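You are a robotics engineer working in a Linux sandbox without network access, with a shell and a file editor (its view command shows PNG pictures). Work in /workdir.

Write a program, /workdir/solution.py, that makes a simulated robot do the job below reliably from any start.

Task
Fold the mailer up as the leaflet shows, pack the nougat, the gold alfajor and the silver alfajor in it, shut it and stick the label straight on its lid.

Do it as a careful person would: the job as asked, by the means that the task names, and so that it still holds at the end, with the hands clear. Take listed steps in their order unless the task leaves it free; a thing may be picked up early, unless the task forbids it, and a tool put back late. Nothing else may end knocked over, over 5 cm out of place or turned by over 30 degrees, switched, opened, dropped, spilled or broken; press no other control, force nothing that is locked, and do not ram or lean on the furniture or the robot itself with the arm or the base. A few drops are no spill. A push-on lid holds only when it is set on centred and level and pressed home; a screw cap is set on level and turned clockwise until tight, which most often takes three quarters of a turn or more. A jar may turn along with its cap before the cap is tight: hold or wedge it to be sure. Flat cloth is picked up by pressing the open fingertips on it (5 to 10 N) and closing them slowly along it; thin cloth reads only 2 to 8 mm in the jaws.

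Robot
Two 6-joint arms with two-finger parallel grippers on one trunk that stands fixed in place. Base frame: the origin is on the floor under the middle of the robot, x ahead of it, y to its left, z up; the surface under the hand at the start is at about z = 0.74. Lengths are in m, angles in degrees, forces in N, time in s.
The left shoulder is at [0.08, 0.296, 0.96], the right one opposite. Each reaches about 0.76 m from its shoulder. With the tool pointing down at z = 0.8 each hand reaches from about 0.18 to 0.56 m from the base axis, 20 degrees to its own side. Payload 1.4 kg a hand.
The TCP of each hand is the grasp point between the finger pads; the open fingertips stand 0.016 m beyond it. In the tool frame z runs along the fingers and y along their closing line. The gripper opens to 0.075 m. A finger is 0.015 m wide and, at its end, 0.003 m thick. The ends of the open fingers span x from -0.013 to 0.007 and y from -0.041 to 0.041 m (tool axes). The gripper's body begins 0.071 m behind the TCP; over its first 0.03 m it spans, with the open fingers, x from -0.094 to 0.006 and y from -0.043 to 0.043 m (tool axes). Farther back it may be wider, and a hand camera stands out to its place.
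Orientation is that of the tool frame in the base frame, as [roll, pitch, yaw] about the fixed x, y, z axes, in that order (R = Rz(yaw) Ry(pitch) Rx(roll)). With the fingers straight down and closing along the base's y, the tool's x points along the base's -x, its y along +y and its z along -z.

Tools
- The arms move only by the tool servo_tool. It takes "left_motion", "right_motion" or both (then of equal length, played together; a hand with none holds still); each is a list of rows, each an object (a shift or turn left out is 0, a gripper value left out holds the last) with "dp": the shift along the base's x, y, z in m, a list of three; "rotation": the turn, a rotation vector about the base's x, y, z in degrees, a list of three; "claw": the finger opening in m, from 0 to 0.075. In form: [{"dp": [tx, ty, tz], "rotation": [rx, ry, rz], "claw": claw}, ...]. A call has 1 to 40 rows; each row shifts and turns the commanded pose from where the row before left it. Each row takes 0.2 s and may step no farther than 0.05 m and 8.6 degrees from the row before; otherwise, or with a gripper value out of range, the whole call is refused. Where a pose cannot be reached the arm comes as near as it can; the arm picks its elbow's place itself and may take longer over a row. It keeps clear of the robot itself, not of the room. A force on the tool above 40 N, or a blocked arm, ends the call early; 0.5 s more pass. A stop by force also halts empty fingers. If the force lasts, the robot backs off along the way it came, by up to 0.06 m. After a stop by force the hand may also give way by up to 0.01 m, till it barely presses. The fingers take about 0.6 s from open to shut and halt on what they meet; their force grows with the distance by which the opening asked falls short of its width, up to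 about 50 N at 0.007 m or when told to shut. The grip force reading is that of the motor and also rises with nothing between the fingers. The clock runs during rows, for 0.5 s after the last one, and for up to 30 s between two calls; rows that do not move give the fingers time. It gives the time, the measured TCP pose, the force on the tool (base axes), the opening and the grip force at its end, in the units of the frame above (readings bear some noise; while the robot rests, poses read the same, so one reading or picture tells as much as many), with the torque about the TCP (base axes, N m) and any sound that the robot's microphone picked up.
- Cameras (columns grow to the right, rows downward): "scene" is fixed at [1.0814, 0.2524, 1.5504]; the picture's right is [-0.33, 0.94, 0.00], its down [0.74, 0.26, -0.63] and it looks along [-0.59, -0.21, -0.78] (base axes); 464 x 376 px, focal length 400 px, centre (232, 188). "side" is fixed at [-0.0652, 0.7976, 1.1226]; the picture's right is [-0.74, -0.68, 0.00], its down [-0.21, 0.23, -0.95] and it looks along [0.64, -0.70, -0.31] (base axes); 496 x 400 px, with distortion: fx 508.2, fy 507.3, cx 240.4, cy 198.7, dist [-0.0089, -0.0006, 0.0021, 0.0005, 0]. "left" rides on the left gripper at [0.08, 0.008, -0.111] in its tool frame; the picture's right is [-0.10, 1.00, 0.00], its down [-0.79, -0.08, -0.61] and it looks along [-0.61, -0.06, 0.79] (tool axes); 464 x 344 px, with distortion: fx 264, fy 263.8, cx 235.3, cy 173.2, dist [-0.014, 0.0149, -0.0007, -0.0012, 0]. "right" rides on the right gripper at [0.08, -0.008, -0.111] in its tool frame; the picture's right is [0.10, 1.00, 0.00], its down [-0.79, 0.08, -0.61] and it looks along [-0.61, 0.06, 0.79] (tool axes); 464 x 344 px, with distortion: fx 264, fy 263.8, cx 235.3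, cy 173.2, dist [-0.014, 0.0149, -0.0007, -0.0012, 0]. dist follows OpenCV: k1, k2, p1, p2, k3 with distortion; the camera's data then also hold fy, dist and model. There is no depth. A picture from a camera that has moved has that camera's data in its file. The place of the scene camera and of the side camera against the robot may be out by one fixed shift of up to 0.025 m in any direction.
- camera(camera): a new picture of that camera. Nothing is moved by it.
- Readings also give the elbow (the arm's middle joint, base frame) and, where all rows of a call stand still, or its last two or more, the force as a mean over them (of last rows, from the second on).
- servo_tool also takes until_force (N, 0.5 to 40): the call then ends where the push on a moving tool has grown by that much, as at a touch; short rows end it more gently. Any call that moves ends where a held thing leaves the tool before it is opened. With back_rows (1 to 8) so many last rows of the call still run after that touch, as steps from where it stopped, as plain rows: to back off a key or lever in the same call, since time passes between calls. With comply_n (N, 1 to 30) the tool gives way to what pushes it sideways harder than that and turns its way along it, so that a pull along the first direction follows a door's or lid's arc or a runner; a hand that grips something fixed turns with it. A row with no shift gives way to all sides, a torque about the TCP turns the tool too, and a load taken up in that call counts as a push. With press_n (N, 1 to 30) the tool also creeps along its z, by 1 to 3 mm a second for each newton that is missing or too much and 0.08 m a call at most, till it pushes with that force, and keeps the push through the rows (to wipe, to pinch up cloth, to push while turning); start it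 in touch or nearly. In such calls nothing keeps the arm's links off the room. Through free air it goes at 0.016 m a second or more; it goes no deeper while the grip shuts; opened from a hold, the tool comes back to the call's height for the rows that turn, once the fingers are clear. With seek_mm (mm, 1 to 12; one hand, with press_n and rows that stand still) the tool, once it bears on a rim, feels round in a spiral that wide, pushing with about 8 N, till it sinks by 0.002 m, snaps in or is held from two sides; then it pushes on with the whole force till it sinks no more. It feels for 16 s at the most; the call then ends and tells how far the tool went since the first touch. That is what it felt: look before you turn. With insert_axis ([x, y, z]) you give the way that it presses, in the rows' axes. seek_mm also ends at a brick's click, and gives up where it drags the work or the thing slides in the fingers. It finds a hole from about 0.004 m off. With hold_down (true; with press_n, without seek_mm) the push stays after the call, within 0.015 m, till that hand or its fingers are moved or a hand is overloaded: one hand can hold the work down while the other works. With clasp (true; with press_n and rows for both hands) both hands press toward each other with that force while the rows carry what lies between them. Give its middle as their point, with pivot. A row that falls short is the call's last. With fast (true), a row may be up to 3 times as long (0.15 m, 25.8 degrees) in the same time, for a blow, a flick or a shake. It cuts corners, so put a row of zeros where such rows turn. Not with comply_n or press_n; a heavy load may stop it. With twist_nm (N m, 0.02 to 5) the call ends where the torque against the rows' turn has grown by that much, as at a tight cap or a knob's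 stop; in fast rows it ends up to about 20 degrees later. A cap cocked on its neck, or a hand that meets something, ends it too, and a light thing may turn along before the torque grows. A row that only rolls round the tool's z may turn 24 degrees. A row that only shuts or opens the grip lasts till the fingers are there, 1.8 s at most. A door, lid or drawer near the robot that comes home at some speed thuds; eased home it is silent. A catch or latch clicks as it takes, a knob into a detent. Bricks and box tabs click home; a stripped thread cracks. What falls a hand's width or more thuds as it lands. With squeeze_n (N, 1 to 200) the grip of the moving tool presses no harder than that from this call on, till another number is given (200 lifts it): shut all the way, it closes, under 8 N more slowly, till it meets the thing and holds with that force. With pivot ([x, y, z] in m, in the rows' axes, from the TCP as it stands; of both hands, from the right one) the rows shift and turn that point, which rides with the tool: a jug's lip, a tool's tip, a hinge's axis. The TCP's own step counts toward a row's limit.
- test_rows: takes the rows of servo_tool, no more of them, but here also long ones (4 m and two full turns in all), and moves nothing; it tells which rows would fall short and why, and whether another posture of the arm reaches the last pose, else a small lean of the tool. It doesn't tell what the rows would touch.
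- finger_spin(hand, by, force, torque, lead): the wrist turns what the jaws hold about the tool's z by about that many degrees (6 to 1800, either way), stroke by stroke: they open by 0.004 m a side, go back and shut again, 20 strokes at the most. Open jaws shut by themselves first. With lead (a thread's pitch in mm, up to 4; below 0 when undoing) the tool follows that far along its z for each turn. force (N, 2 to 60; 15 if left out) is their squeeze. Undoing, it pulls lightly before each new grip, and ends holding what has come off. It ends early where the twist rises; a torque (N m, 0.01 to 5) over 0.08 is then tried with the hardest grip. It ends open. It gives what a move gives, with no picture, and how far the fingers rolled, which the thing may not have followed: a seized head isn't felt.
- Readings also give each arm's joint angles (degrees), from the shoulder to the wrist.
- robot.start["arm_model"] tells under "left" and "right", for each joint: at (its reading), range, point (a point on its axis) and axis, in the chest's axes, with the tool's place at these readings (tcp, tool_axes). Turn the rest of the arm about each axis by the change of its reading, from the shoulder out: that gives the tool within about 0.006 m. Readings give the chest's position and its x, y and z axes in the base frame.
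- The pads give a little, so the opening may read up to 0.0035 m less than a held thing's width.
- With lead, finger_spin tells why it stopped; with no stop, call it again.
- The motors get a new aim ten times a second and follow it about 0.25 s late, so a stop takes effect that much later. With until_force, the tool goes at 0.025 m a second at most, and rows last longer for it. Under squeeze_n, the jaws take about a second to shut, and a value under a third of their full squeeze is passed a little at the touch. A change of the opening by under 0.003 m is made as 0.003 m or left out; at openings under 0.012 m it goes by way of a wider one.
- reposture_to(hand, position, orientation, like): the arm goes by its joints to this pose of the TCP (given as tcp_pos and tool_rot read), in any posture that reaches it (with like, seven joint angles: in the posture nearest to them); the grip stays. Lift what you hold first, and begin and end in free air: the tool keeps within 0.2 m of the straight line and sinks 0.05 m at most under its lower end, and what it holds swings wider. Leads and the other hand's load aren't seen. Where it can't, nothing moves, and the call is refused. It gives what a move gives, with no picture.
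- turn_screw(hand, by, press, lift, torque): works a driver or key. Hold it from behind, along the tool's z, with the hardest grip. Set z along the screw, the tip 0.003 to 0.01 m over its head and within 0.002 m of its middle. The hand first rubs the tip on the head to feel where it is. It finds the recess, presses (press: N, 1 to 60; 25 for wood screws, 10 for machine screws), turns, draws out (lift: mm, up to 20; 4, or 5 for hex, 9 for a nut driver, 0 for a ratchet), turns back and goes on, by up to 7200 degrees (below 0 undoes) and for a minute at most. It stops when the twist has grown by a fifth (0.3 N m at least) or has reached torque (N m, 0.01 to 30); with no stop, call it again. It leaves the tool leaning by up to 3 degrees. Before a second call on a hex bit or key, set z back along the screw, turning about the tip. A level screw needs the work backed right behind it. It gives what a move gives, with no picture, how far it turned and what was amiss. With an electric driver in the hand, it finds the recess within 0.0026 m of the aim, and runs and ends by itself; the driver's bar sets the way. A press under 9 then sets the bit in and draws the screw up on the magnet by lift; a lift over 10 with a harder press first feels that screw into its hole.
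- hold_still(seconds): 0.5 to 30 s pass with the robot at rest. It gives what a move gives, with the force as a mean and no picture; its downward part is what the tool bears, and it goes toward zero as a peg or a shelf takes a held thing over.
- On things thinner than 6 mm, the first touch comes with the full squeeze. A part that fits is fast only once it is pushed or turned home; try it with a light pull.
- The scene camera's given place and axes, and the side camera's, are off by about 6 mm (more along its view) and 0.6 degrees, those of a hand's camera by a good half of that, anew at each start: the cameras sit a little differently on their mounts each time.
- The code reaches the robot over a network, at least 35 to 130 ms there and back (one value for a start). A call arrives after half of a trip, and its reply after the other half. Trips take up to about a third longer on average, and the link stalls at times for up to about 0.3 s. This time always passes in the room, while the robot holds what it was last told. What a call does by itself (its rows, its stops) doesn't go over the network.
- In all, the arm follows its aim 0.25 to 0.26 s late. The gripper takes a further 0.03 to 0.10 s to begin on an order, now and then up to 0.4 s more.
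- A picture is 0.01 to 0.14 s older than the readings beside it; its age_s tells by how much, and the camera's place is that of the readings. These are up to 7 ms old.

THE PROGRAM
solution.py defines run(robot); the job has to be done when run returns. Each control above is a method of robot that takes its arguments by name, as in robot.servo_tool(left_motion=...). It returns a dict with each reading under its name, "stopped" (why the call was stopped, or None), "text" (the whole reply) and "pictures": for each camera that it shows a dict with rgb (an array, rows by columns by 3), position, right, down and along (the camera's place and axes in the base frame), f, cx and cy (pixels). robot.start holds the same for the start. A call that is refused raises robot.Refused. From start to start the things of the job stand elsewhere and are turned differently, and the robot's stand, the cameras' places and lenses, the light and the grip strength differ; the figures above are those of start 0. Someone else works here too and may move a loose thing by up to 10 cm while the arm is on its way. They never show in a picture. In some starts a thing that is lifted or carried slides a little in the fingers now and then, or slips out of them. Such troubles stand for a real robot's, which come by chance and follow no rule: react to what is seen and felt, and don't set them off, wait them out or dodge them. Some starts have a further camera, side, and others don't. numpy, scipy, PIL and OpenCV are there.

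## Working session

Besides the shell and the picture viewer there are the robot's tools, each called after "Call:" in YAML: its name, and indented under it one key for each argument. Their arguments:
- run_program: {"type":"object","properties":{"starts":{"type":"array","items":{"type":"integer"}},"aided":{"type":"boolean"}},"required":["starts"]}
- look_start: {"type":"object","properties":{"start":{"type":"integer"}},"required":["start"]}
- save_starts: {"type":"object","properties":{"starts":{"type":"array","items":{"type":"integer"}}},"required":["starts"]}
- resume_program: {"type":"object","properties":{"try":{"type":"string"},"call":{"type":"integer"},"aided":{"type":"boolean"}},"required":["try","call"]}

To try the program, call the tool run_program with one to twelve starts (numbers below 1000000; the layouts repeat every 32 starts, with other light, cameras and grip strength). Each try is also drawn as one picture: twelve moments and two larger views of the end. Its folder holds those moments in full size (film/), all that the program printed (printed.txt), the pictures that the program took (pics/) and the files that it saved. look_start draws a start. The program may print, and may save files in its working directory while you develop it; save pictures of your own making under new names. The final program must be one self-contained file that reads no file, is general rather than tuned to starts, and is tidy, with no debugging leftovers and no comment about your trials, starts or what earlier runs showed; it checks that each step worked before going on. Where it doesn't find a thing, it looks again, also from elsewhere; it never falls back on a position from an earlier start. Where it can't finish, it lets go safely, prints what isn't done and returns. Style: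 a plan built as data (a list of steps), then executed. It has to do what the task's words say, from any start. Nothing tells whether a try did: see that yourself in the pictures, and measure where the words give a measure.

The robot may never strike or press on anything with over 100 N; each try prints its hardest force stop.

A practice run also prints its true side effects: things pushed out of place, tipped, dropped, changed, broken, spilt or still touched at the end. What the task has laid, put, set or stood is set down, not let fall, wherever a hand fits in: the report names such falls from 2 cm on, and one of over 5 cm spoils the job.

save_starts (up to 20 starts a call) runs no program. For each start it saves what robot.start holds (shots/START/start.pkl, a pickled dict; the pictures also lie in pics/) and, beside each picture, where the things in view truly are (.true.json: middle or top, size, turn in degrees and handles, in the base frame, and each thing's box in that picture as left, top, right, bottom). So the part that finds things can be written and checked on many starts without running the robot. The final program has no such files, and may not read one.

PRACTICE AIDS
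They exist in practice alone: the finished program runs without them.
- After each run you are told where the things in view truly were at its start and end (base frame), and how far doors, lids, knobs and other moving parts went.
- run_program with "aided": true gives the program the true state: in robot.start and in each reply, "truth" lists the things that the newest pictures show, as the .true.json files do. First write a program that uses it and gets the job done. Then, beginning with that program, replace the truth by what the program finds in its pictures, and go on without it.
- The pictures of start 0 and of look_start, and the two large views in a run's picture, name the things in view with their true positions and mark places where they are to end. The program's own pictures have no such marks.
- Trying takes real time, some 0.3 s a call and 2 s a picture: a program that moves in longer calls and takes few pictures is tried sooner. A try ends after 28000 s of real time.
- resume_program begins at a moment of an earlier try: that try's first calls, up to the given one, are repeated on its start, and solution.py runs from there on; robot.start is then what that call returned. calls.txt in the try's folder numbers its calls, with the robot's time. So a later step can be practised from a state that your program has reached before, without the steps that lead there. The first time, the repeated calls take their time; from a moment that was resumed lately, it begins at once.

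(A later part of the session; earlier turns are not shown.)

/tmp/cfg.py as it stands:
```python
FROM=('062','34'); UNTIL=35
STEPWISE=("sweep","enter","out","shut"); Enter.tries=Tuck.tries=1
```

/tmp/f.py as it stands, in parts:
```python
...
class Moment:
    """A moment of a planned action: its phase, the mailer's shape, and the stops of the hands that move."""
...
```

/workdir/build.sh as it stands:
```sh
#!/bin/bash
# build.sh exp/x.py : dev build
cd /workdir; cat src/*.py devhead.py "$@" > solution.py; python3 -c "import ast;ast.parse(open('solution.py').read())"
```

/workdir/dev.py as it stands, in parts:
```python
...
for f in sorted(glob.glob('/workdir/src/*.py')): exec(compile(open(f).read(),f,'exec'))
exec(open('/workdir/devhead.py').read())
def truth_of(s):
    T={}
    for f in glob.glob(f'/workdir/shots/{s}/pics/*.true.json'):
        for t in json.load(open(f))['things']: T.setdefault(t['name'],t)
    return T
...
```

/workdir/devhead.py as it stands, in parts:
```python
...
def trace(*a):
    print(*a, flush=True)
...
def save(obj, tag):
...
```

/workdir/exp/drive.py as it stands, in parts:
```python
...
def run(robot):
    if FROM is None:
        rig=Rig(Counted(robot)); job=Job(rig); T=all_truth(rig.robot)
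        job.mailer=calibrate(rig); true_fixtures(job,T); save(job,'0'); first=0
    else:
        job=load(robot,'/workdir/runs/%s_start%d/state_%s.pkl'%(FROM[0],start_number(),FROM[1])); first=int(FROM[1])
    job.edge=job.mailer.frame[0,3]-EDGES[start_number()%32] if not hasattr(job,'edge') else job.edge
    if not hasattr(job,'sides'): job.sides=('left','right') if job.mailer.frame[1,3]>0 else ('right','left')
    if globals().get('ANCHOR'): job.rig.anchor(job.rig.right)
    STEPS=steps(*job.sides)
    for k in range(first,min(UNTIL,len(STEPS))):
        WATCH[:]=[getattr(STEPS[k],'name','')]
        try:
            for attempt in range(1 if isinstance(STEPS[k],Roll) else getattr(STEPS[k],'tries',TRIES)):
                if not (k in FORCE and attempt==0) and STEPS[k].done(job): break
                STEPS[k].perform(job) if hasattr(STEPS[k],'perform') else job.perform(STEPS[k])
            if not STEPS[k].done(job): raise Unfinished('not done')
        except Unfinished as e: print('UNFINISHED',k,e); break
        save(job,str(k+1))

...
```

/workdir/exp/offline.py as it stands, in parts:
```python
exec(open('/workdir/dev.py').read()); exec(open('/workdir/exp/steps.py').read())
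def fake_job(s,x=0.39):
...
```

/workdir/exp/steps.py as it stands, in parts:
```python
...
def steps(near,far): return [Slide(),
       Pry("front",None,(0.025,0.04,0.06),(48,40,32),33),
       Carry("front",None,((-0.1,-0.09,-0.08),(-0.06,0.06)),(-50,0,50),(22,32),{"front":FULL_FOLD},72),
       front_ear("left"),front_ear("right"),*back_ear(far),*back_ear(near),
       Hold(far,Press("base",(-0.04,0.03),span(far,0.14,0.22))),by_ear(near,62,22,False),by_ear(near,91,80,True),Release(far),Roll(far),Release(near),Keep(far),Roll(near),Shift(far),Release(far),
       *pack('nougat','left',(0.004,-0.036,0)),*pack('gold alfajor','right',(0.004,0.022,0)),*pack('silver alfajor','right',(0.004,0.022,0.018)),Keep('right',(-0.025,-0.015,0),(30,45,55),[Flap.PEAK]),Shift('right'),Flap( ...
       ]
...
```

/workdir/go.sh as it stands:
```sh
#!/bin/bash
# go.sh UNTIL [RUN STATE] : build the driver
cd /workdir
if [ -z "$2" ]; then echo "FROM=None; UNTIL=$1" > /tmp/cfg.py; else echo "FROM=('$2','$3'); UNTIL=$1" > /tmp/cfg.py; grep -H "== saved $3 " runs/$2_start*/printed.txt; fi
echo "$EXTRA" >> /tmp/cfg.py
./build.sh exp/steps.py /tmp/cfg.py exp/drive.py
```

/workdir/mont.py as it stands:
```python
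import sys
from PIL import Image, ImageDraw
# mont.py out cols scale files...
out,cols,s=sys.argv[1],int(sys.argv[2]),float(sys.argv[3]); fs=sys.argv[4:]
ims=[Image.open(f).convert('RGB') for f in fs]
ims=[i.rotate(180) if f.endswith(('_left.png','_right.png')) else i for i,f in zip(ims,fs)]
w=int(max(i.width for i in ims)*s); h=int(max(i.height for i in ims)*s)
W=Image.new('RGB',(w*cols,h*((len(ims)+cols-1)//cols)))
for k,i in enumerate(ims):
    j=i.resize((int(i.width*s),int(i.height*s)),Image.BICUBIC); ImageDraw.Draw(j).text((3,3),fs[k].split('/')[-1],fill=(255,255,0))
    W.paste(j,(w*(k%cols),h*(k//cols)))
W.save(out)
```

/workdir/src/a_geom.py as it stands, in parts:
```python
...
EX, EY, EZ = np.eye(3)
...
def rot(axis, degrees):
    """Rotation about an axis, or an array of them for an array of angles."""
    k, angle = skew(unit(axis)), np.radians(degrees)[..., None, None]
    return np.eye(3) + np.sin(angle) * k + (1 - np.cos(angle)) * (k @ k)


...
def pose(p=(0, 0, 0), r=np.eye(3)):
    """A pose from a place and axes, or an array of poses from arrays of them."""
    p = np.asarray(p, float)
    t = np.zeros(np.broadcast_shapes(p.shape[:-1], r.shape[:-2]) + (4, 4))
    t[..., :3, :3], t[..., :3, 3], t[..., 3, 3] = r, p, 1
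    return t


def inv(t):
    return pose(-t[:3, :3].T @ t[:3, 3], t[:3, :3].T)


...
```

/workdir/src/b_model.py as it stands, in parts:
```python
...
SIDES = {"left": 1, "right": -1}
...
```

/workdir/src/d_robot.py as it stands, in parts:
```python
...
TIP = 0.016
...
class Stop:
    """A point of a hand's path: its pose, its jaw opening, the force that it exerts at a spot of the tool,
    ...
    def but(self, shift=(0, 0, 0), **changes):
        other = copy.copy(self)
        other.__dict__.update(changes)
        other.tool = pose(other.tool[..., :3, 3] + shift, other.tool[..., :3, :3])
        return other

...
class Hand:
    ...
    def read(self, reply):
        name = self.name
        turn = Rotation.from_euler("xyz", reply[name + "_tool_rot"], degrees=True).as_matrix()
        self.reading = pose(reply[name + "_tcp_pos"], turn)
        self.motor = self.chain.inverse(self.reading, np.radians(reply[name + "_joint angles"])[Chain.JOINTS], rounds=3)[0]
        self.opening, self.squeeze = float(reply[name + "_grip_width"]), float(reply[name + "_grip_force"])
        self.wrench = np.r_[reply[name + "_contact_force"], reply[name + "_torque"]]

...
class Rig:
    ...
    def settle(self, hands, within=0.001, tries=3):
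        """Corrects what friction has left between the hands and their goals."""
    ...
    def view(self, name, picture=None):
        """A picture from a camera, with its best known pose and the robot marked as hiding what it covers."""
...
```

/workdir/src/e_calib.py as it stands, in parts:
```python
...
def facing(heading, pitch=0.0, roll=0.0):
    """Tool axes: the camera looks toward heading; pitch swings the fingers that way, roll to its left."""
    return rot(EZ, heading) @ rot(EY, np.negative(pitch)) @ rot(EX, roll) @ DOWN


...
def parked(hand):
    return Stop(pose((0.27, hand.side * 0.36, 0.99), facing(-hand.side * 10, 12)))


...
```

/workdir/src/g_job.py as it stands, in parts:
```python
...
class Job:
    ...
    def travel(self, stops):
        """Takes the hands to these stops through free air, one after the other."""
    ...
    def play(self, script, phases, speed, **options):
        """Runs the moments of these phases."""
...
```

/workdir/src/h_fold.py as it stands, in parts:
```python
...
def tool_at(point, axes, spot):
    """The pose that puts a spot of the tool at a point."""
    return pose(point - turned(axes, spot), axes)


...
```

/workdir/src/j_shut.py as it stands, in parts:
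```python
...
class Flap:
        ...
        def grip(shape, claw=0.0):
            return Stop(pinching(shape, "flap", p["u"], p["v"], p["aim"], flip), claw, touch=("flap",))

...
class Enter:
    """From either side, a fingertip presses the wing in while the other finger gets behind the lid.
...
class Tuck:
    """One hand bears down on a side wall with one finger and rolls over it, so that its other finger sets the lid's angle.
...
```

View /workdir/runs/066_start14/film.png

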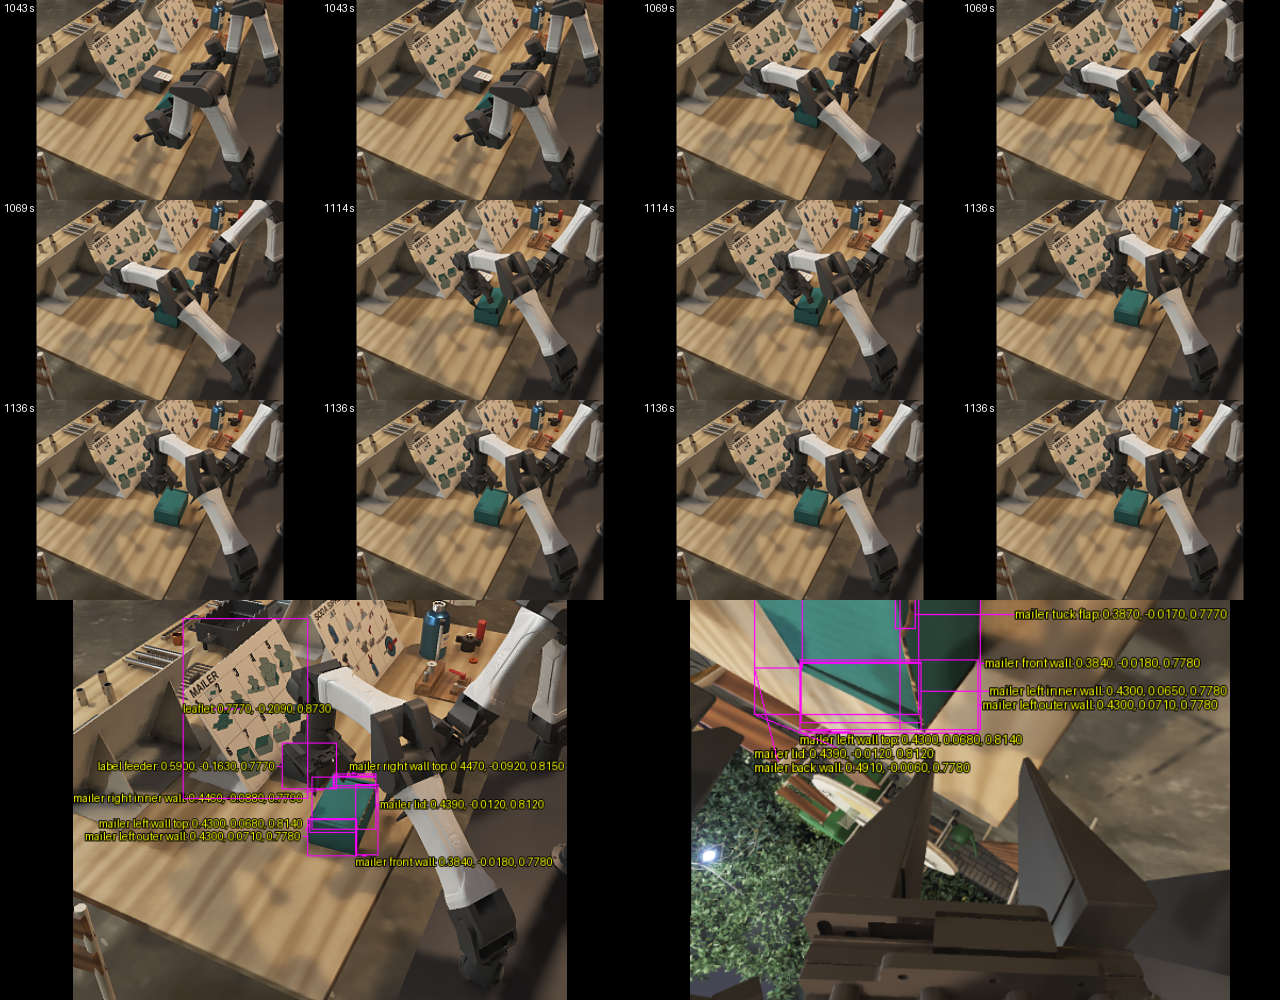

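```bash
cd /workdir && ls -t v | head -40; python3 - <<'E'
exec(open('/workdir/dev.py').read())
for s in range(32):
    T=truth_of(s); m=T['mailer']; l=T.get('label'); 
    print(s,'M',m['centre'][:2],m['yaw']+90,'L',l and (l['centre'][:2],l['yaw']+90),'N',T.get('nougat',{}).get('centre',[0,0])[:2],'G',T.get('gold alfajor',{}).get('centre',[0,0])[:2],'S',T.get('silver alfajor',{}).get('centre',[0,0])[:2],'edge %.2f'%(m['centre'][0]-[.112,.112,.104,.1,.11,.132,.126,.18,.166,.166,.202,.146,.206,.118,.162,.116,.13,.148,.13,.1,.106,.148,.132,.134,.178,.152,.136,.138,.19,.13,.124,.142][s]))
E
```

```text
m.png
a.png
cal.png
g.png
rect.npy
b.png
m1.png
m0.png
d.png
c.png
0 M [0.406, 0.216] 6.0 L ([0.529, -0.093], -4.0) N [0.714, 0.411] G [0.444, -0.077] S [0.501, -0.228] edge 0.29
1 M [0.401, 0.024] 14.0 L ([0.516, -0.279], -2.0) N [0.609, 0.31] G [0.584, -0.112] S [0.4, -0.254] edge 0.29
2 M [0.444, 0.123] -7.0 L ([0.478, -0.16], -14.0) N [0.713, 0.381] G [0.454, -0.314] S [0.643, -0.093] edge 0.34
3 M [0.443, 0.083] -13.0 L ([0.574, -0.336], 7.0) N [0.612, 0.225] G [0.45, -0.239] S [0.558, -0.463] edge 0.34
4 M [0.343, 0.185] -2.0 L ([0.492, -0.224], 11.0) N [0.531, 0.364] G [0.436, -0.367] S [0.393, -0.259] edge 0.23
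5 M [0.375, 0.137] 6.0 L ([0.455, -0.136], -19.0) N [0.694, 0.323] G [0.313, -0.131] S [0.425, -0.28] edge 0.24
6 M [0.369, 0.189] 13.0 L ([0.428, -0.19], 17.0) N [0.741, 0.278] G [0.33, -0.078] S [0.432, -0.351] edge 0.24
7 M [0.474, 0.124] 6.0 L ([0.508, -0.239], 14.0) N [0.685, 0.362] G [0.366, -0.169] S [0.363, -0.276] edge 0.29
8 M [0.458, 0.077] 20.0 L ([0.519, -0.279], -31.0) N [0.787, 0.314] G [0.354, -0.145] S [0.351, -0.232] edge 0.29
9 M [0.46, 0.159] 8.0 L ([0.545, -0.209], 10.0) N [0.718, 0.327] G [0.607, -0.04] S [0.385, -0.311] edge 0.29
10 M [0.446, 0.039] -18.0 L ([0.415, -0.386], 14.0) N [0.683, 0.224] G [0.524, -0.237] S [0.323, -0.429] edge 0.24
11 M [0.356, -0.028] 13.0 L ([0.423, -0.317], 9.0) N [0.56, 0.235] G [0.24, -0.184] S [0.288, -0.279] edge 0.21
12 M [0.449, 0.216] 7.0 L ([0.475, -0.126], 12.0) N [0.664, 0.409] G [0.392, -0.115] S [0.335, -0.265] edge 0.24
13 M [0.411, 0.157] 8.0 L ([0.508, -0.173], 18.0) N [0.734, 0.351] G [0.411, -0.157] S [0.381, -0.282] edge 0.29
14 M [0.456, 0.097] 5.0 L ([0.549, -0.16], -3.0) N [0.643, 0.29] G [0.465, -0.243] S [0.514, -0.333] edge 0.29
15 M [0.405, 0.019] 6.0 L ([0.499, -0.353], 19.0) N [0.775, 0.18] G [0.608, -0.183] S [0.307, -0.215] edge 0.29
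16 M [0.42, -0.027] 17.0 L ([0.495, -0.312], -23.0) N [0.719, 0.182] G [0.473, -0.493] S [0.399, -0.361] edge 0.29
17 M [0.387, 0.09] -16.0 L ([0.468, -0.305], -20.0) N [0.548, 0.267] G [0.31, -0.314] S [0.337, -0.473] edge 0.24
18 M [0.421, 0.19] -3.0 L ([0.53, -0.087], -10.0) N [0.745, 0.296] G [0.305, -0.105] S [0.434, -0.137] edge 0.29
19 M [0.289, 0.106] 11.0 L ([0.414, -0.235], 1.0) N [0.718, 0.239] G [0.238, -0.167] S [0.351, -0.365] edge 0.19
20 M [0.447, 0.111] 8.0 L ([0.591, -0.221], 10.0) N [0.761, 0.306] G [0.499, -0.255] S [0.558, -0.404] edge 0.34
21 M [0.389, 0.141] 9.0 L ([0.495, -0.212], -8.0) N [0.506, 0.378] G [0.318, -0.111] S [0.412, -0.214] edge 0.24
22 M [0.374, 0.069] -8.0 L ([0.453, -0.353], 1.0) N [0.532, 0.27] G [0.347, -0.328] S [0.531, -0.203] edge 0.24
23 M [0.327, 0.048] -3.0 L ([0.36, -0.267], 19.0) N [0.598, 0.192] G [0.266, -0.229] S [0.409, -0.44] edge 0.19
24 M [0.422, 0.068] 22.0 L ([0.476, -0.239], -17.0) N [0.505, 0.338] G [0.363, -0.21] S [0.452, -0.371] edge 0.24
25 M [0.445, 0.123] -13.0 L ([0.536, -0.152], 1.0) N [0.623, 0.349] G [0.339, -0.178] S [0.463, -0.38] edge 0.29
26 M [0.378, -0.025] 2.0 L ([0.413, -0.413], 8.0) N [0.663, 0.164] G [0.507, -0.224] S [0.401, -0.293] edge 0.24
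27 M [0.429, 0.095] -10.0 L ([0.478, -0.348], 19.0) N [0.636, 0.274] G [0.37, -0.239] S [0.588, -0.135] edge 0.29
28 M [0.431, 0.168] 5.0 L ([0.414, -0.252], -10.0) N [0.769, 0.27] G [0.335, -0.093] S [0.504, -0.117] edge 0.24
29 M [0.374, 0.032] 14.0 L ([0.435, -0.279], 24.0) N [0.697, 0.188] G [0.336, -0.422] S [0.284, -0.185] edge 0.24
30 M [0.463, -0.04] 28.0 L ([0.563, -0.32], -17.0) N [0.772, 0.15] G [0.402, -0.321] S [0.513, -0.478] edge 0.34
31 M [0.434, 0.032] 33.0 L ([0.533, -0.27], 0.0) N [0.73, 0.266] G [0.428, -0.188] S [0.538, -0.401] edge 0.29
```

```bash
cd /workdir && cat > src/k_label.py <<'E'


# ---------------------------------------------------------------- the label

LABEL_LENGTH, LABEL_WIDTH = 0.085, 0.055


class Peel:
    """Pinches the end of the label that juts out from the feeder, which bends it up, and peels the label off."""

    tries, OPENING, BITE = 3, 0.036, 0.015
    name, ignores = "label", ("label",)

    def done(self, job):
        return any(hand.carries == "label" for hand in job.rig.hands.values())

    def ways(self, job):
        return [(hand, flip) for hand in (job.rig.right, job.rig.left) for flip in (-hand.side, hand.side)]

    def ranges(self, job, hand, flip):
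        return {"tilt": (35, 55, 65), "lean": (-25, 0, 25)}

    def script(self, job, p, hand, flip):
        label = job.label
        tool = label @ tool_at(EX * (self.BITE - LABEL_LENGTH / 2), rot(EY, -p["tilt"]) @ facing(90 * flip, p["lean"]), EZ * TIP)
        around, along = Stop(tool, self.OPENING, touch=("label feeder",)), label[:3, 0]
        shut = around.but(claw=0.0)
        stops = [("start", around.but(-along * 0.035)), ("around", around), ("shut", shut), ("peel", shut.but(EZ * 0.02 + along * 0.004)),
                 ("peel", shut.but(EZ * 0.048 + along * 0.02)), ("peel", shut.but(EZ * 0.09 + along * 0.02))]
        return [Moment(phase, job.mailer, {hand: stop}) for phase, stop in stops]

    def run(self, job, script, hand, flip):
        script, rig = script(), job.rig
        job.play(script, "around", 0.04)
        rig.settle([hand], 0.001, 2)
        shots(job)  #dev
        job.play(script, "shut", 0.02)
        rig.grip(hand, 0.0)
        shots(job)  #dev
        hand.carries, hand.grip = "label", inv(hand.tool()) @ job.label
        job.play(script, "peel", 0.03)
        shots(job)  #dev
E
python3 - <<'E'
s=open('/workdir/devhead.py').read()
s+='''
def shots(job):
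    for c in job.rig.fixed+list(SIDES): job.rig.view(c)
    trace('   label',{k:v for k,v in job.rig.robot.fresh.get('label',{}).items() if k not in('box','name')},[h.opening for h in job.rig.hands.values()])
'''
open('/workdir/devhead.py','w').write(s)
s=open('/workdir/exp/steps.py').read()
s=s.replace("Enter(),Tuck()","Enter(),Tuck(),Peel()")
open('/workdir/exp/steps.py','w').write(s)
s=open('/workdir/exp/drive.py').read()
s=s.replace("    STEPS=steps(","    if not hasattr(job,'label'): job.label=job.fixtures.pop('label')[0]@pose(r=rot(EZ,90))\n    STEPS=steps(")
open('/workdir/exp/drive.py','w').write(s)
E
EXTRA='STEPWISE=("peel",); Peel.tries=1' ./go.sh 36 066 35; cat src/i_pack.py
```

```text
runs/066_start14/printed.txt:== saved 35 call 526 sim 1135 real 132 {'servo_tool': [31, 88, 0, 1121], 'camera': [9, 6, 9, 0], 'hold_still': [1, 19, 0, 14]}


# ---------------------------------------------------------------- packing

GENTLE = 3.5


class Drag:
    """Draws a thing that lies too far off nearer, under a fingertip."""

    tries, PRESS, STROKE = 6, 3.5, 0.12

    def __init__(self, name, side):
        self.name, self.side, self.ignores = name, side, (name,)

    def done(self, job):
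        return job.plan(Pick(self.name, self.side))[0] < 0.7

    def ways(self, job):
        return [(job.rig.hands[self.side],)]

    def ranges(self, job, hand):
        return {"turn": (-100, 100), "lean": (10, 35, 64)}

    def look(self, job):
        job.find(self.name)

    def script(self, job, p, hand):
        thing = job.things[self.name]
        top = apply(thing.frame, EZ * thing.halves[2])
        way = (job.handy_place(hand) - top) * (1, 1, 0)
        axes = rot(rot(EZ, bearing(hand, top)) @ EY, -p["lean"]) @ facing(bearing(hand, top) + p["turn"])
        down = Stop(tool_at(top, axes, foremost(axes, -EZ)), 0.0, -self.PRESS * EZ)
        pulling = down.but(force=self.PRESS * (0.5 * unit(way) - EZ))
        there = pulling.but(unit(way) * min(self.STROKE, np.linalg.norm(way)))
        stops = [("start", down.but(EZ * 0.05, force=NO_FORCE)), ("near", down.but(EZ * 0.008, force=NO_FORCE)), ("press", down.but(force=NO_FORCE)),
                 ("press", down), ("drag", pulling), ("drag", there), ("leave", there.but(force=NO_FORCE)), ("leave", there.but(EZ * 0.06, force=NO_FORCE))]
        return [Moment(phase, job.mailer, {hand: stop}) for phase, stop in stops]

    def run(self, job, script, hand):
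        script = script()
        job.play(script, "near", 0.08)
        job.rig.settle([hand], 0.0015, 2)
        job.play(script, "press", 0.02)
        job.play(script, "drag", 0.04)
        job.play(script, "leave", 0.08)
        job.find(self.name)


class Pick:
    """Takes a thing off the table with a gentle grip."""

    tries = 3

    def __init__(self, name, side):
        self.name, self.side, self.ignores = name, side, (name,)

    def done(self, job):
        return job.rig.hands[self.side].carries is not None

    def ways(self, job):
        return [(job.rig.hands[self.side],)]

    def ranges(self, job, hand):
        return {"turn": (-110, 110), "pitch": (24, 34, 38)}

    def look(self, job):
        job.find(self.name)

    def script(self, job, p, hand):
        thing = job.things[self.name]
        centre = thing.frame[:3, 3]
        heading = bearing(hand, centre) + p["turn"]
        axes = facing(heading if thing.round else heading + wrap(yaw_of(thing.frame) - heading, 180), p["pitch"])
        tool = tool_at(centre, axes, vec(-0.002, 0, TIP - 0.004))
        tool[..., 2, 3] = tool_at(EZ * (centre[2] - thing.halves[2] + 0.003), axes, vec(0.007, 0, TIP))[..., 2, 3]
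        around = Stop(tool, min(0.075, 2 * thing.halves[1] + 0.024), touch=("table",))
        held = around.but(claw=2 * thing.halves[1])
        stops = [("start", around.but(EZ * 0.06)), ("near", around.but(EZ * 0.022)), ("around", around), ("lift", held.but(EZ * 0.01)), ("lift", held.but(EZ * 0.1))]
        return [Moment(phase, job.mailer, {hand: stop}) for phase, stop in stops]

    def run(self, job, script, hand):
        script, thing, rig = script(), job.things[self.name], job.rig
        job.play(script, "near", 0.08)
        rig.settle([hand], 0.0015, 2)
        job.play(script, "around", 0.04)
        rig.grip(hand, 0.0, squeeze_n=GENTLE)
        grip = inv(hand.tool()) @ thing.frame
        grip[1, 3] = 0
        trace("  opening", hand.opening, hand.squeeze)  #dev
        if thing.fits(hand.opening):
            job.play(script, "lift", 0.08, jaws=False)
        if thing.fits(hand.opening):
            hand.carries, hand.grip = job.things.pop(self.name), grip
        else:
            rig.grip(hand, 0.075, squeeze_n=200)
            rig.move({hand: script[0].stops[hand]}, 0.08)


class Put:
    """Sets the thing that a hand carries down in the box."""

    tries = 1

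    def __init__(self, name, side, place):
        self.name, self.side, self.place = name, side, place

    def done(self, job):
        return job.rig.hands[self.side].carries is None

    def ways(self, job):
        return [(job.rig.hands[self.side],)]

    def ranges(self, job, hand):
        taken = math.degrees(math.acos(-hand.grip[2, 2]))
        return {"heading": (-20, 0, 20) if hand.carries.round else (-4, 0, 4), "pitch": (taken - 8, taken, taken + 8), "roll": (-10, 0, 10)}

    def script(self, job, p, hand):
        thing, frame = hand.carries, job.mailer.frame
        axes = facing(yaw_of(frame) + p["heading"], p["pitch"], p["roll"])
        sunk = np.abs((axes @ hand.grip[:3, :3])[..., 2, :]) @ thing.halves
        tool = tool_at(apply(frame, self.place) + scaled(sunk + CARD / 2 + 0.002, EZ), axes, hand.grip[:3, 3])
        down = Stop(tool, 2 * thing.halves[1], touch=("base", *job.things))
        loose, out = down.but(claw=down.claw + 0.008), apply(frame, (-0.01, 0.5 * self.place[1], 0.105)) - apply(frame, self.place)
        stops = [("start", down.but(out)), ("down", down.but(EZ * 0.05)), ("down", down.but(EZ * 0.012)), ("set", down),
                 ("leave", loose.but(EZ * 0.025)), ("leave", loose.but(out))]
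        return [Moment(phase, job.mailer, {hand: stop}) for phase, stop in stops[:4] + [("open", loose)] + stops[4:]]

    def run(self, job, script, hand):
        script, thing, rig = script(), hand.carries, job.rig
        job.play(script, "down", 0.06, jaws=False)
        rig.settle([hand], 0.0015, 2)
        job.play(script, "set", 0.03, jaws=False)
        place = hand.tool() @ hand.grip
        rig.grip(hand, stop_of(script, "open", hand).claw, squeeze_n=200)
        thing.frame = pose((*place[:2, 3], TABLE + CARD + self.place[2] + thing.halves[2]), rot(EZ, yaw_of(place)))
        job.things[self.name], hand.carries = thing, None
        job.play(script, "leave", 0.06)
```

Call:
resume_program:
  try: "066_start14"
  call: 526
  aided: true

```text
start 14: the program ran to its end; ended at 1160 s after 25 calls; force stops 0; side effects: none; picture: runs/067_start14/film.png
truly, at the start (base frame, m): mailer middle [0.456, 0.097, 0.741], turned -85.0 degrees; nougat middle [0.643, 0.29, 0.748], turned -30.0 degrees; mailer inside top [0.46, 0.097, 0.743], turned -85.0 degrees; gold alfajor middle [0.465, -0.243, 0.749], turned -52.0 degrees; silver alfajor middle [0.514, -0.333, 0.749], turned 104.0 degrees; label middle [0.549, -0.16, 0.815], turned -93.0 degrees; mailer front wall middle [0.366, 0.089, 0.741], turned to -0.0 degrees (shut 90.0, open 0.0); mailer left front ear middle [0.358, 0.193, 0.741], turned to -0.0 degrees (shut 90.0, open 0.0); mailer right inner wall middle [0.473, -0.102, 0.741], turned to 0.0 degrees (shut 90.0, open 0.0); mailer left outer wall middle [0.445, 0.216, 0.741], turned to -0.0 degrees (shut 90.0, open 0.0); mailer right front ear middle [0.376, -0.015, 0.741], turned to -0.0 degrees (shut 90.0, open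 0.0); mailer right wall top middle [0.469, -0.063, 0.741], turned to 0.0 degrees (shut 90.0, open 0.0); mailer left wall top middle [0.442, 0.256, 0.741], turned to 0.0 degrees (shut 90.0, open 0.0); mailer right outer wall middle [0.466, -0.023, 0.741], turned to -0.0 degrees (shut 90.0, open 0.0); mailer left inner wall middle [0.439, 0.295, 0.741], turned to 0.0 degrees (shut 90.0, open 0.0); label feeder middle [0.59, -0.163, 0.777], turned -93.0 degrees
truly, at the end (base frame, m): label middle [0.577, -0.16, 0.816], turned -137.0 degrees; mailer right wall top middle [0.447, -0.092, 0.815], turned to 88.6 degrees (shut 90.0, open 0.0); label feeder middle [0.59, -0.163, 0.777], turned -93.0 degrees; mailer right lid wing middle [0.448, -0.084, 0.785], turned to 89.2 degrees (shut 90.0, open 0.0); mailer right outer wall middle [0.447, -0.095, 0.778], turned to 89.6 degrees (shut 90.0, open 0.0); mailer right inner wall middle [0.446, -0.088, 0.779], turned to 90.8 degrees (shut 90.0, open 0.0); mailer lid middle [0.439, -0.012, 0.812], turned to 91.5 degrees (shut 90.0, open 0.0); mailer back wall middle [0.491, -0.006, 0.778], turned to 91.0 degrees (shut 90.0, open 0.0); mailer tuck flap middle [0.387, -0.017, 0.777], turned to 88.2 degrees (shut 90.0, open 0.0); mailer front wall middle [0.384, -0.018, 0.778], turned to 89.3 degrees (shut 90.0, open 0.0); leaflet middle [0.777, -0.209, 0.873], turned -90.0 degrees; mailer left wall top middle [0.43, 0.068, 0.814], turned to 94.8 degrees (shut 90.0, open 0.0); mailer left lid wing middle [0.433, 0.061, 0.785], turned to 88.2 degrees (shut 90.0, open 0.0); mailer left inner wall middle [0.43, 0.065, 0.778], turned to 85.5 degrees (shut 90.0, open 0.0); mailer left outer wall middle [0.43, 0.071, 0.778], turned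 to 89.7 degrees (shut 90.0, open 0.0)
truly, parts that move: mailer front wall turns from 90 (shut) to 0 (open) degrees: -0 at the start, -0 to 89.8 on the way, 89.3 at the end; mailer left front ear turns from 90 (shut) to 0 (open) degrees: -0 at the start, -0 to -0 on the way, -0 at the end; mailer right inner wall turns from 90 (shut) to 0 (open) degrees: 0 at the start, 0 to 90.8 on the way, 90.8 at the end; mailer left outer wall turns from 90 (shut) to 0 (open) degrees: -0 at the start, -0 to 89.7 on the way, 89.7 at the end; mailer right front ear turns from 90 (shut) to 0 (open) degrees: -0 at the start, -0 to -0 on the way, -0 at the end; mailer right wall top turns from 90 (shut) to 0 (open) degrees: 0 at the start, 0 to 88.7 on the way, 88.6 at the end; mailer left wall top turns from 90 (shut) to 0 (open) degrees: 0 at the start, 0 to 94.8 on the way, 94.8 at the end; mailer right outer wall turns from 90 (shut) to 0 (open) degrees: -0 at the start, -0 to 89.6 on the way, 89.6 at the end
PLAN Peel label ['right', 1] cost 0.08 worst 0.08 1 tilt=50.7 lean=11.2 call 526
  look [(0, 0), (290, 307), (89, 108)] err -0.9 -0.6 -0.2 lid 93/92 flap 85/? Lt 88/95 Llidw 87/88 Rt 86/89 Rlidw 85/89
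  around  r off[0 1 1] F[ 1.2 -0.1 -0.8] Llidw88 Lt95 lid92 Rlidw89 labe[0.549, -0.16, 0.815] M[0.438, -0.012, 0.741] 6
   label {'centre': [0.549, -0.16, 0.815], 'size': [0.055, 0.085, 0.0], 'yaw': -93.0, 'tilt': 0, 'foot_top_z': [0.814, 0.816]} [0.0716, 0.0356]
  shut    r off[ 7 0 11] F[ 1.1 0.4 -2.2] Li86 Llidw88 Lt95 lid92 labe[0.577, -0.16, 0.816] M[0.438, -0.012, 0.741] 6
   label {'centre': [0.577, -0.16, 0.816], 'size': [0.055, 0.085, 0.0], 'yaw': -137.0, 'tilt': 1, 'foot_top_z': [0.815, 0.816]} [0.0716, 0.0]
  peel    r off[0 1 1] F[ 0.1 -0.3 -0.4] Li86 Llidw88 Lt95 lid92 labe[0.577, -0.16, 0.816] M[0.438, -0.012, 0.741] 6
  peel    r off[-1 2 1] F[ 1.2 -0.4 -1.2] Li86 Llidw88 Lt95 lid92 labe[0.577, -0.16, 0.816] M[0.438, -0.012, 0.741] 6
  peel    r off[-1 1 3] F[ 1.2 -0.5 -0.8] Li86 Llidw88 Lt95 lid92 labe[0.577, -0.16, 0.816] M[0.438, -0.012, 0.741] 6
   label {'centre': [0.577, -0.16, 0.816], 'size': [0.055, 0.085, 0.0], 'yaw': -137.0, 'tilt': 1, 'foot_top_z': [0.815, 0.816]} [0.0716, 0.0]
== saved 36 call 551 sim 1160 real 140 {'servo_tool': [10, 16, 0, 1160], 'camera': [15, 10, 15, 0]}
```

```bash
cd /workdir && ls runs/067_start14/pics/*.png | tail -12; python3 mont.py /tmp/m.png 3 1.3 $(ls runs/067_start14/pics/*_right.png | tail -4) $(ls runs/067_start14/pics/*_scene.png | tail -3 | sed -n '1p;3p')
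```

```text
runs/067_start14/pics/608_scene.png
runs/067_start14/pics/609_side.png
runs/067_start14/pics/610_left.png
runs/067_start14/pics/611_right.png
runs/067_start14/pics/614_scene.png
runs/067_start14/pics/615_side.png
runs/067_start14/pics/616_left.png
runs/067_start14/pics/617_right.png
runs/067_start14/pics/621_scene.png
runs/067_start14/pics/622_side.png
runs/067_start14/pics/623_left.png
runs/067_start14/pics/624_right.png
```

View /tmp/m.png

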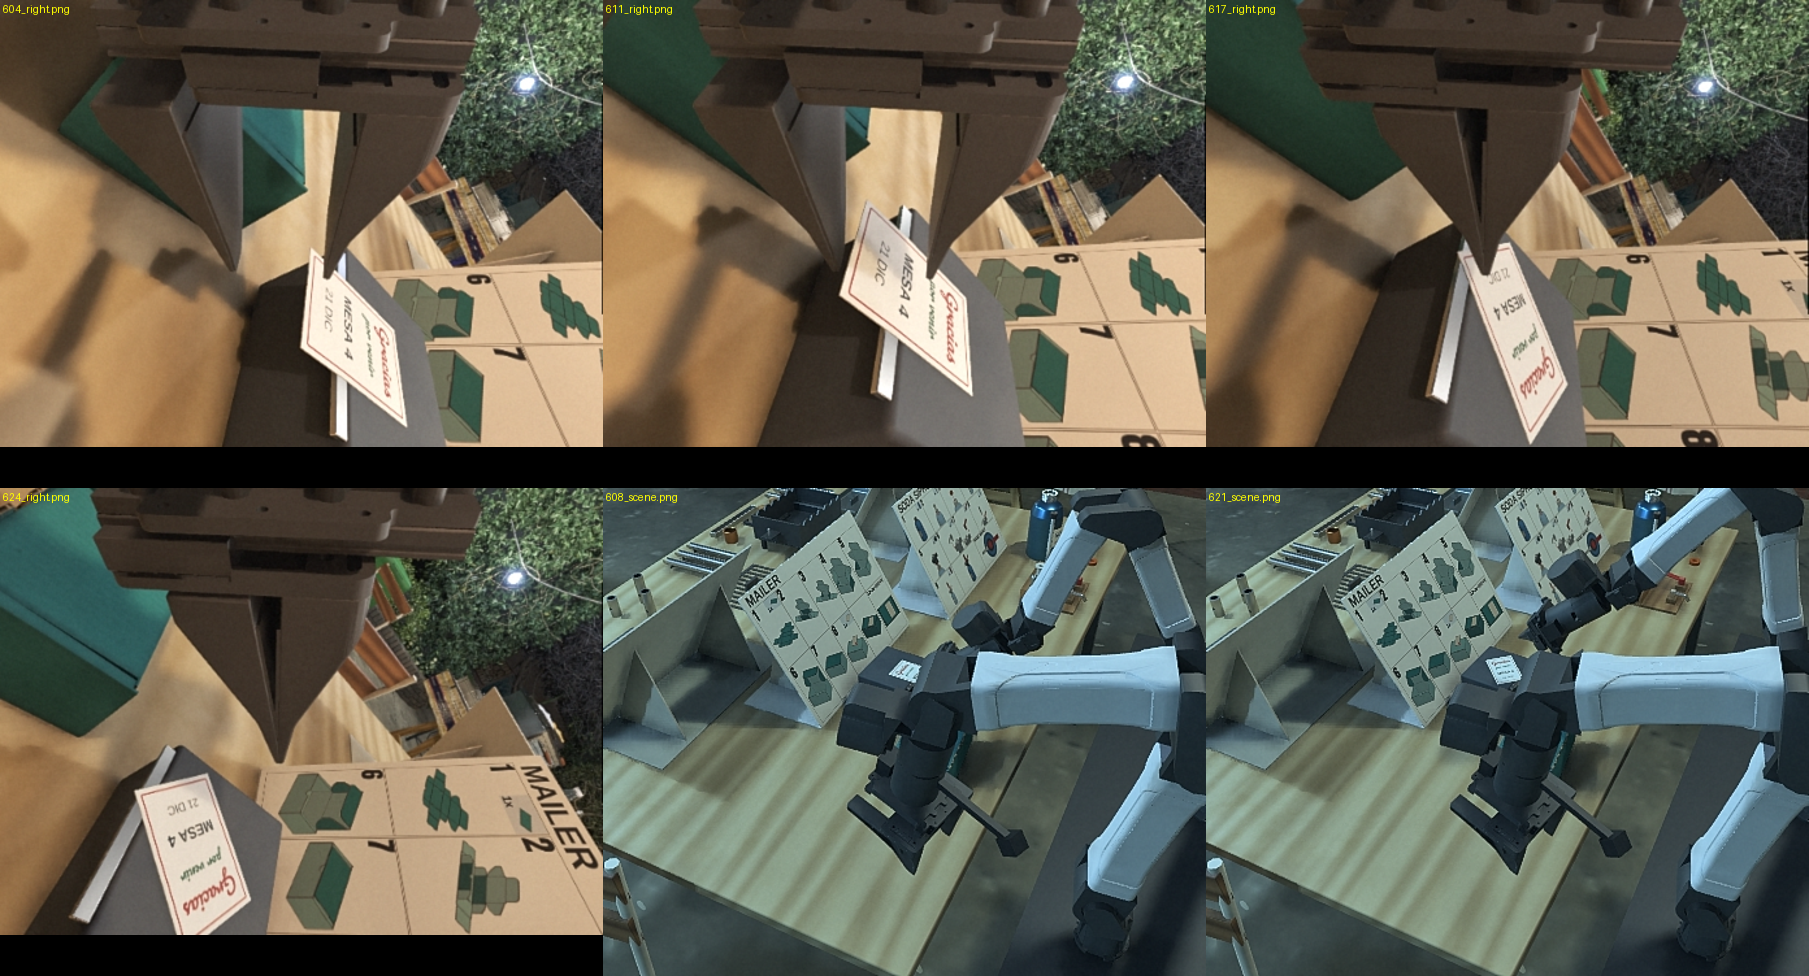

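```bash
cd /workdir && cat > src/k_label.py <<'E'


# ---------------------------------------------------------------- the label

LABEL_LENGTH, LABEL_WIDTH = 0.085, 0.055


class Peel:
    """Pinches the end of the label that juts out from the feeder and peels the label off."""

    tries, OPENING, BITE = 3, 0.022, 0.018
    name, ignores = "label", ("label",)

    def done(self, job):
        return any(hand.carries == "label" for hand in job.rig.hands.values())

    def ways(self, job):
        return [(hand, flip) for hand in (job.rig.right,) for flip in (1, -1)]

    def ranges(self, job, hand, flip):
        return {"aim": (-80, 0, 80), "dip": (8, 8, 14), "v": (-0.015, 0, 0.015)}

    def script(self, job, p, hand, flip):
        label = job.label
        axes = rot(EZ, p["aim"]) @ rot(EY, p["dip"]) @ np.array([flip * EY, flip * EZ, EX]).T
        tip = np.stack(np.broadcast_arrays(self.BITE - LABEL_LENGTH / 2 - 0.007 * np.abs(np.sin(np.radians(p["aim"]))), p["v"], 0), -1)
        around = Stop(label @ tool_at(tip, axes, EZ * TIP), self.OPENING, touch=("label feeder",))
        shut, along = around.but(claw=0.0), label[:3, 0]
        stops = [("start", around.but(-along * 0.03)), ("around", around), ("shut", shut), ("peel", shut.but(EZ * 0.01)), ("peel", shut.but(EZ * 0.025)),
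                 ("peel", shut.but(EZ * 0.05)), ("peel", shut.but(EZ * 0.1))]
        return [Moment(phase, job.mailer, {hand: stop}) for phase, stop in stops]

    def run(self, job, script, hand, flip):
        script, rig = script(), job.rig
        job.play(script, "around", 0.04)
        rig.settle([hand], 0.001, 2)
        shots(job)  #dev
        job.play(script, "shut", 0.02)
        rig.grip(hand, 0.0)
        shots(job)  #dev
        hand.carries, hand.grip = "label", inv(hand.tool()) @ job.label
        for m in script[3:]:  #dev
            job.play([m], "peel", 0.03)  #dev
            shots(job)  #dev
E
python3 - <<'E'
s=open('/workdir/exp/drive.py').read()
s=s.replace("    STEPS=steps(","    if globals().get('PARK'): job.travel({h:parked(h) for h in job.rig.hands.values()}); save(job,'parked')\n    STEPS=steps(")
open('/workdir/exp/drive.py','w').write(s)
E
EXTRA='PARK=1; Peel.tries=1' ./go.sh 36 066 35
```

```text
runs/066_start14/printed.txt:== saved 35 call 526 sim 1135 real 132 {'servo_tool': [31, 88, 0, 1121], 'camera': [9, 6, 9, 0], 'hold_still': [1, 19, 0, 14]}
```

Call:
resume_program:
  try: "066_start14"
  call: 526
  aided: true

```text
start 14: the program ran to its end; ended at 1171 s after 39 calls; force stops 0; side effects: sb label is still touched; picture: runs/068_start14/film.png
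truly, at the start (base frame, m): mailer middle [0.456, 0.097, 0.741], turned -85.0 degrees; nougat middle [0.643, 0.29, 0.748], turned -30.0 degrees; mailer inside top [0.46, 0.097, 0.743], turned -85.0 degrees; gold alfajor middle [0.465, -0.243, 0.749], turned -52.0 degrees; silver alfajor middle [0.514, -0.333, 0.749], turned 104.0 degrees; label middle [0.549, -0.16, 0.815], turned -93.0 degrees; mailer front wall middle [0.366, 0.089, 0.741], turned to -0.0 degrees (shut 90.0, open 0.0); mailer left front ear middle [0.358, 0.193, 0.741], turned to -0.0 degrees (shut 90.0, open 0.0); mailer right inner wall middle [0.473, -0.102, 0.741], turned to 0.0 degrees (shut 90.0, open 0.0); mailer left outer wall middle [0.445, 0.216, 0.741], turned to -0.0 degrees (shut 90.0, open 0.0); mailer right front ear middle [0.376, -0.015, 0.741], turned to -0.0 degrees (shut 90.0, open 0.0); mailer right wall top middle [0.469, -0.063, 0.741], turned to 0.0 degrees (shut 90.0, open 0.0); mailer left wall top middle [0.442, 0.256, 0.741], turned to 0.0 degrees (shut 90.0, open 0.0); mailer right outer wall middle [0.466, -0.023, 0.741], turned to -0.0 degrees (shut 90.0, open 0.0); mailer left inner wall middle [0.439, 0.295, 0.741], turned to 0.0 degrees (shut 90.0, open 0.0); label feeder middle [0.59, -0.163, 0.777], turned -93.0 degrees
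truly, at the end (base frame, m): label middle [0.547, -0.16, 0.914], turned -91.0 degrees; mailer right wall top middle [0.447, -0.092, 0.815], turned to 88.6 degrees (shut 90.0, open 0.0); label feeder middle [0.58, -0.17, 0.777], turned -94.0 degrees; mailer right outer wall middle [0.447, -0.095, 0.778], turned to 89.6 degrees (shut 90.0, open 0.0); mailer right inner wall middle [0.446, -0.088, 0.779], turned to 90.8 degrees (shut 90.0, open 0.0); mailer lid middle [0.439, -0.012, 0.812], turned to 91.5 degrees (shut 90.0, open 0.0); mailer front wall middle [0.384, -0.018, 0.778], turned to 89.3 degrees (shut 90.0, open 0.0); mailer left wall top middle [0.43, 0.068, 0.814], turned to 94.8 degrees (shut 90.0, open 0.0); leaflet middle [0.777, -0.209, 0.873], turned -90.0 degrees; mailer left lid wing middle [0.433, 0.061, 0.785], turned to 88.2 degrees (shut 90.0, open 0.0); mailer left outer wall middle [0.43, 0.071, 0.778], turned to 89.7 degrees (shut 90.0, open 0.0)
truly, parts that move: mailer front wall turns from 90 (shut) to 0 (open) degrees: -0 at the start, -0 to 89.3 on the way, 89.3 at the end; mailer left front ear turns from 90 (shut) to 0 (open) degrees: -0 at the start, -0 to -0 on the way, -0 at the end; mailer right inner wall turns from 90 (shut) to 0 (open) degrees: 0 at the start, 0 to 90.8 on the way, 90.8 at the end; mailer left outer wall turns from 90 (shut) to 0 (open) degrees: -0 at the start, -0 to 89.7 on the way, 89.7 at the end; mailer right front ear turns from 90 (shut) to 0 (open) degrees: -0 at the start, -0 to 89.5 on the way, 89.5 at the end; mailer right wall top turns from 90 (shut) to 0 (open) degrees: 0 at the start, 0 to 88.6 on the way, 88.6 at the end; mailer left wall top turns from 90 (shut) to 0 (open) degrees: 0 at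 the start, 0 to 94.8 on the way, 94.8 at the end; mailer right outer wall turns from 90 (shut) to 0 (open) degrees: -0 at the start, -0 to 89.6 on the way, 89.6 at the end
== saved parked call 528 sim 1144 real 8 {'servo_tool': [2, 8, 0, 1144]}
PLAN Peel label ['right', 1] cost 0.12 worst 0.00 1 aim=55.5 dip=8.28 v=-0.000507 call 528
  look [(0, 0), (276, 306), (46, 59)] err 1.0 1.8 0.2 lid 93/92 flap 85/? Lt 88/95 Li 90/86 Llidw 87/88 Rlidw 85/?
  around  r off[-1 -1 1] F[0.6 0.6 0.4] Li86 Llidw88 Lt95 lid92 labe[0.549, -0.16, 0.815] M[0.438, -0.012, 0.741] 6
   label {'centre': [0.549, -0.16, 0.815], 'size': [0.055, 0.085, 0.0], 'yaw': -93.0, 'tilt': 0, 'foot_top_z': [0.815, 0.816]} [0.0716, 0.0218]
  shut    r off[2 3 2] F[-1.9 -1.6 -1.4] Llidw88 Lt95 lid92 labe[0.55, -0.155, 0.82]
   label {'centre': [0.55, -0.155, 0.82], 'size': [0.055, 0.085, 0.0], 'yaw': -93.0, 'tilt': 5, 'foot_top_z': [0.817, 0.823]} [0.0716, 0.002]
  peel    r off[ 1 3 -6] F[-2.4 -2.1 0.2] Llidw88 Lt95 lid92 labe[0.549, -0.155, 0.821]
   label {'centre': [0.549, -0.155, 0.821], 'size': [0.055, 0.085, 0.0], 'yaw': -93.0, 'tilt': 5, 'foot_top_z': [0.818, 0.824]} [0.0716, 0.002]
  peel    r off[ -2  4 -18] F[-2.8 -2.6 2.9] Llidw88 Lt95 lid92 labe[0.546, -0.155, 0.823]
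   label {'centre': [0.546, -0.155, 0.823], 'size': [0.055, 0.085, 0.0], 'yaw': -94.0, 'tilt': 6, 'foot_top_z': [0.818, 0.827]} [0.0716, 0.002]
  peel    r off[ -7  3 -37] F[-2.5 -2.6 6.8] Llidw88 Lt95 lid92 labe[0.541, -0.156, 0.827]
   label {'centre': [0.541, -0.156, 0.827], 'size': [0.055, 0.085, 0.0], 'yaw': -93.0, 'tilt': 9, 'foot_top_z': [0.819, 0.834]} [0.0716, 0.0013]
  peel    r off[ 0 -2 1] F[0.8 0.8 0.7] Llidw88 Lt95 lid92 labe[0.547, -0.16, 0.914]
   label {'centre': [0.547, -0.16, 0.914], 'size': [0.055, 0.085, 0.0], 'yaw': -91.0, 'tilt': 13, 'foot_top_z': [0.904, 0.924]} [0.0716, 0.0003]
== saved 36 call 565 sim 1170 real 57 {'servo_tool': [12, 34, 0, 1170], 'camera': [27, 19, 27, 0]}
```

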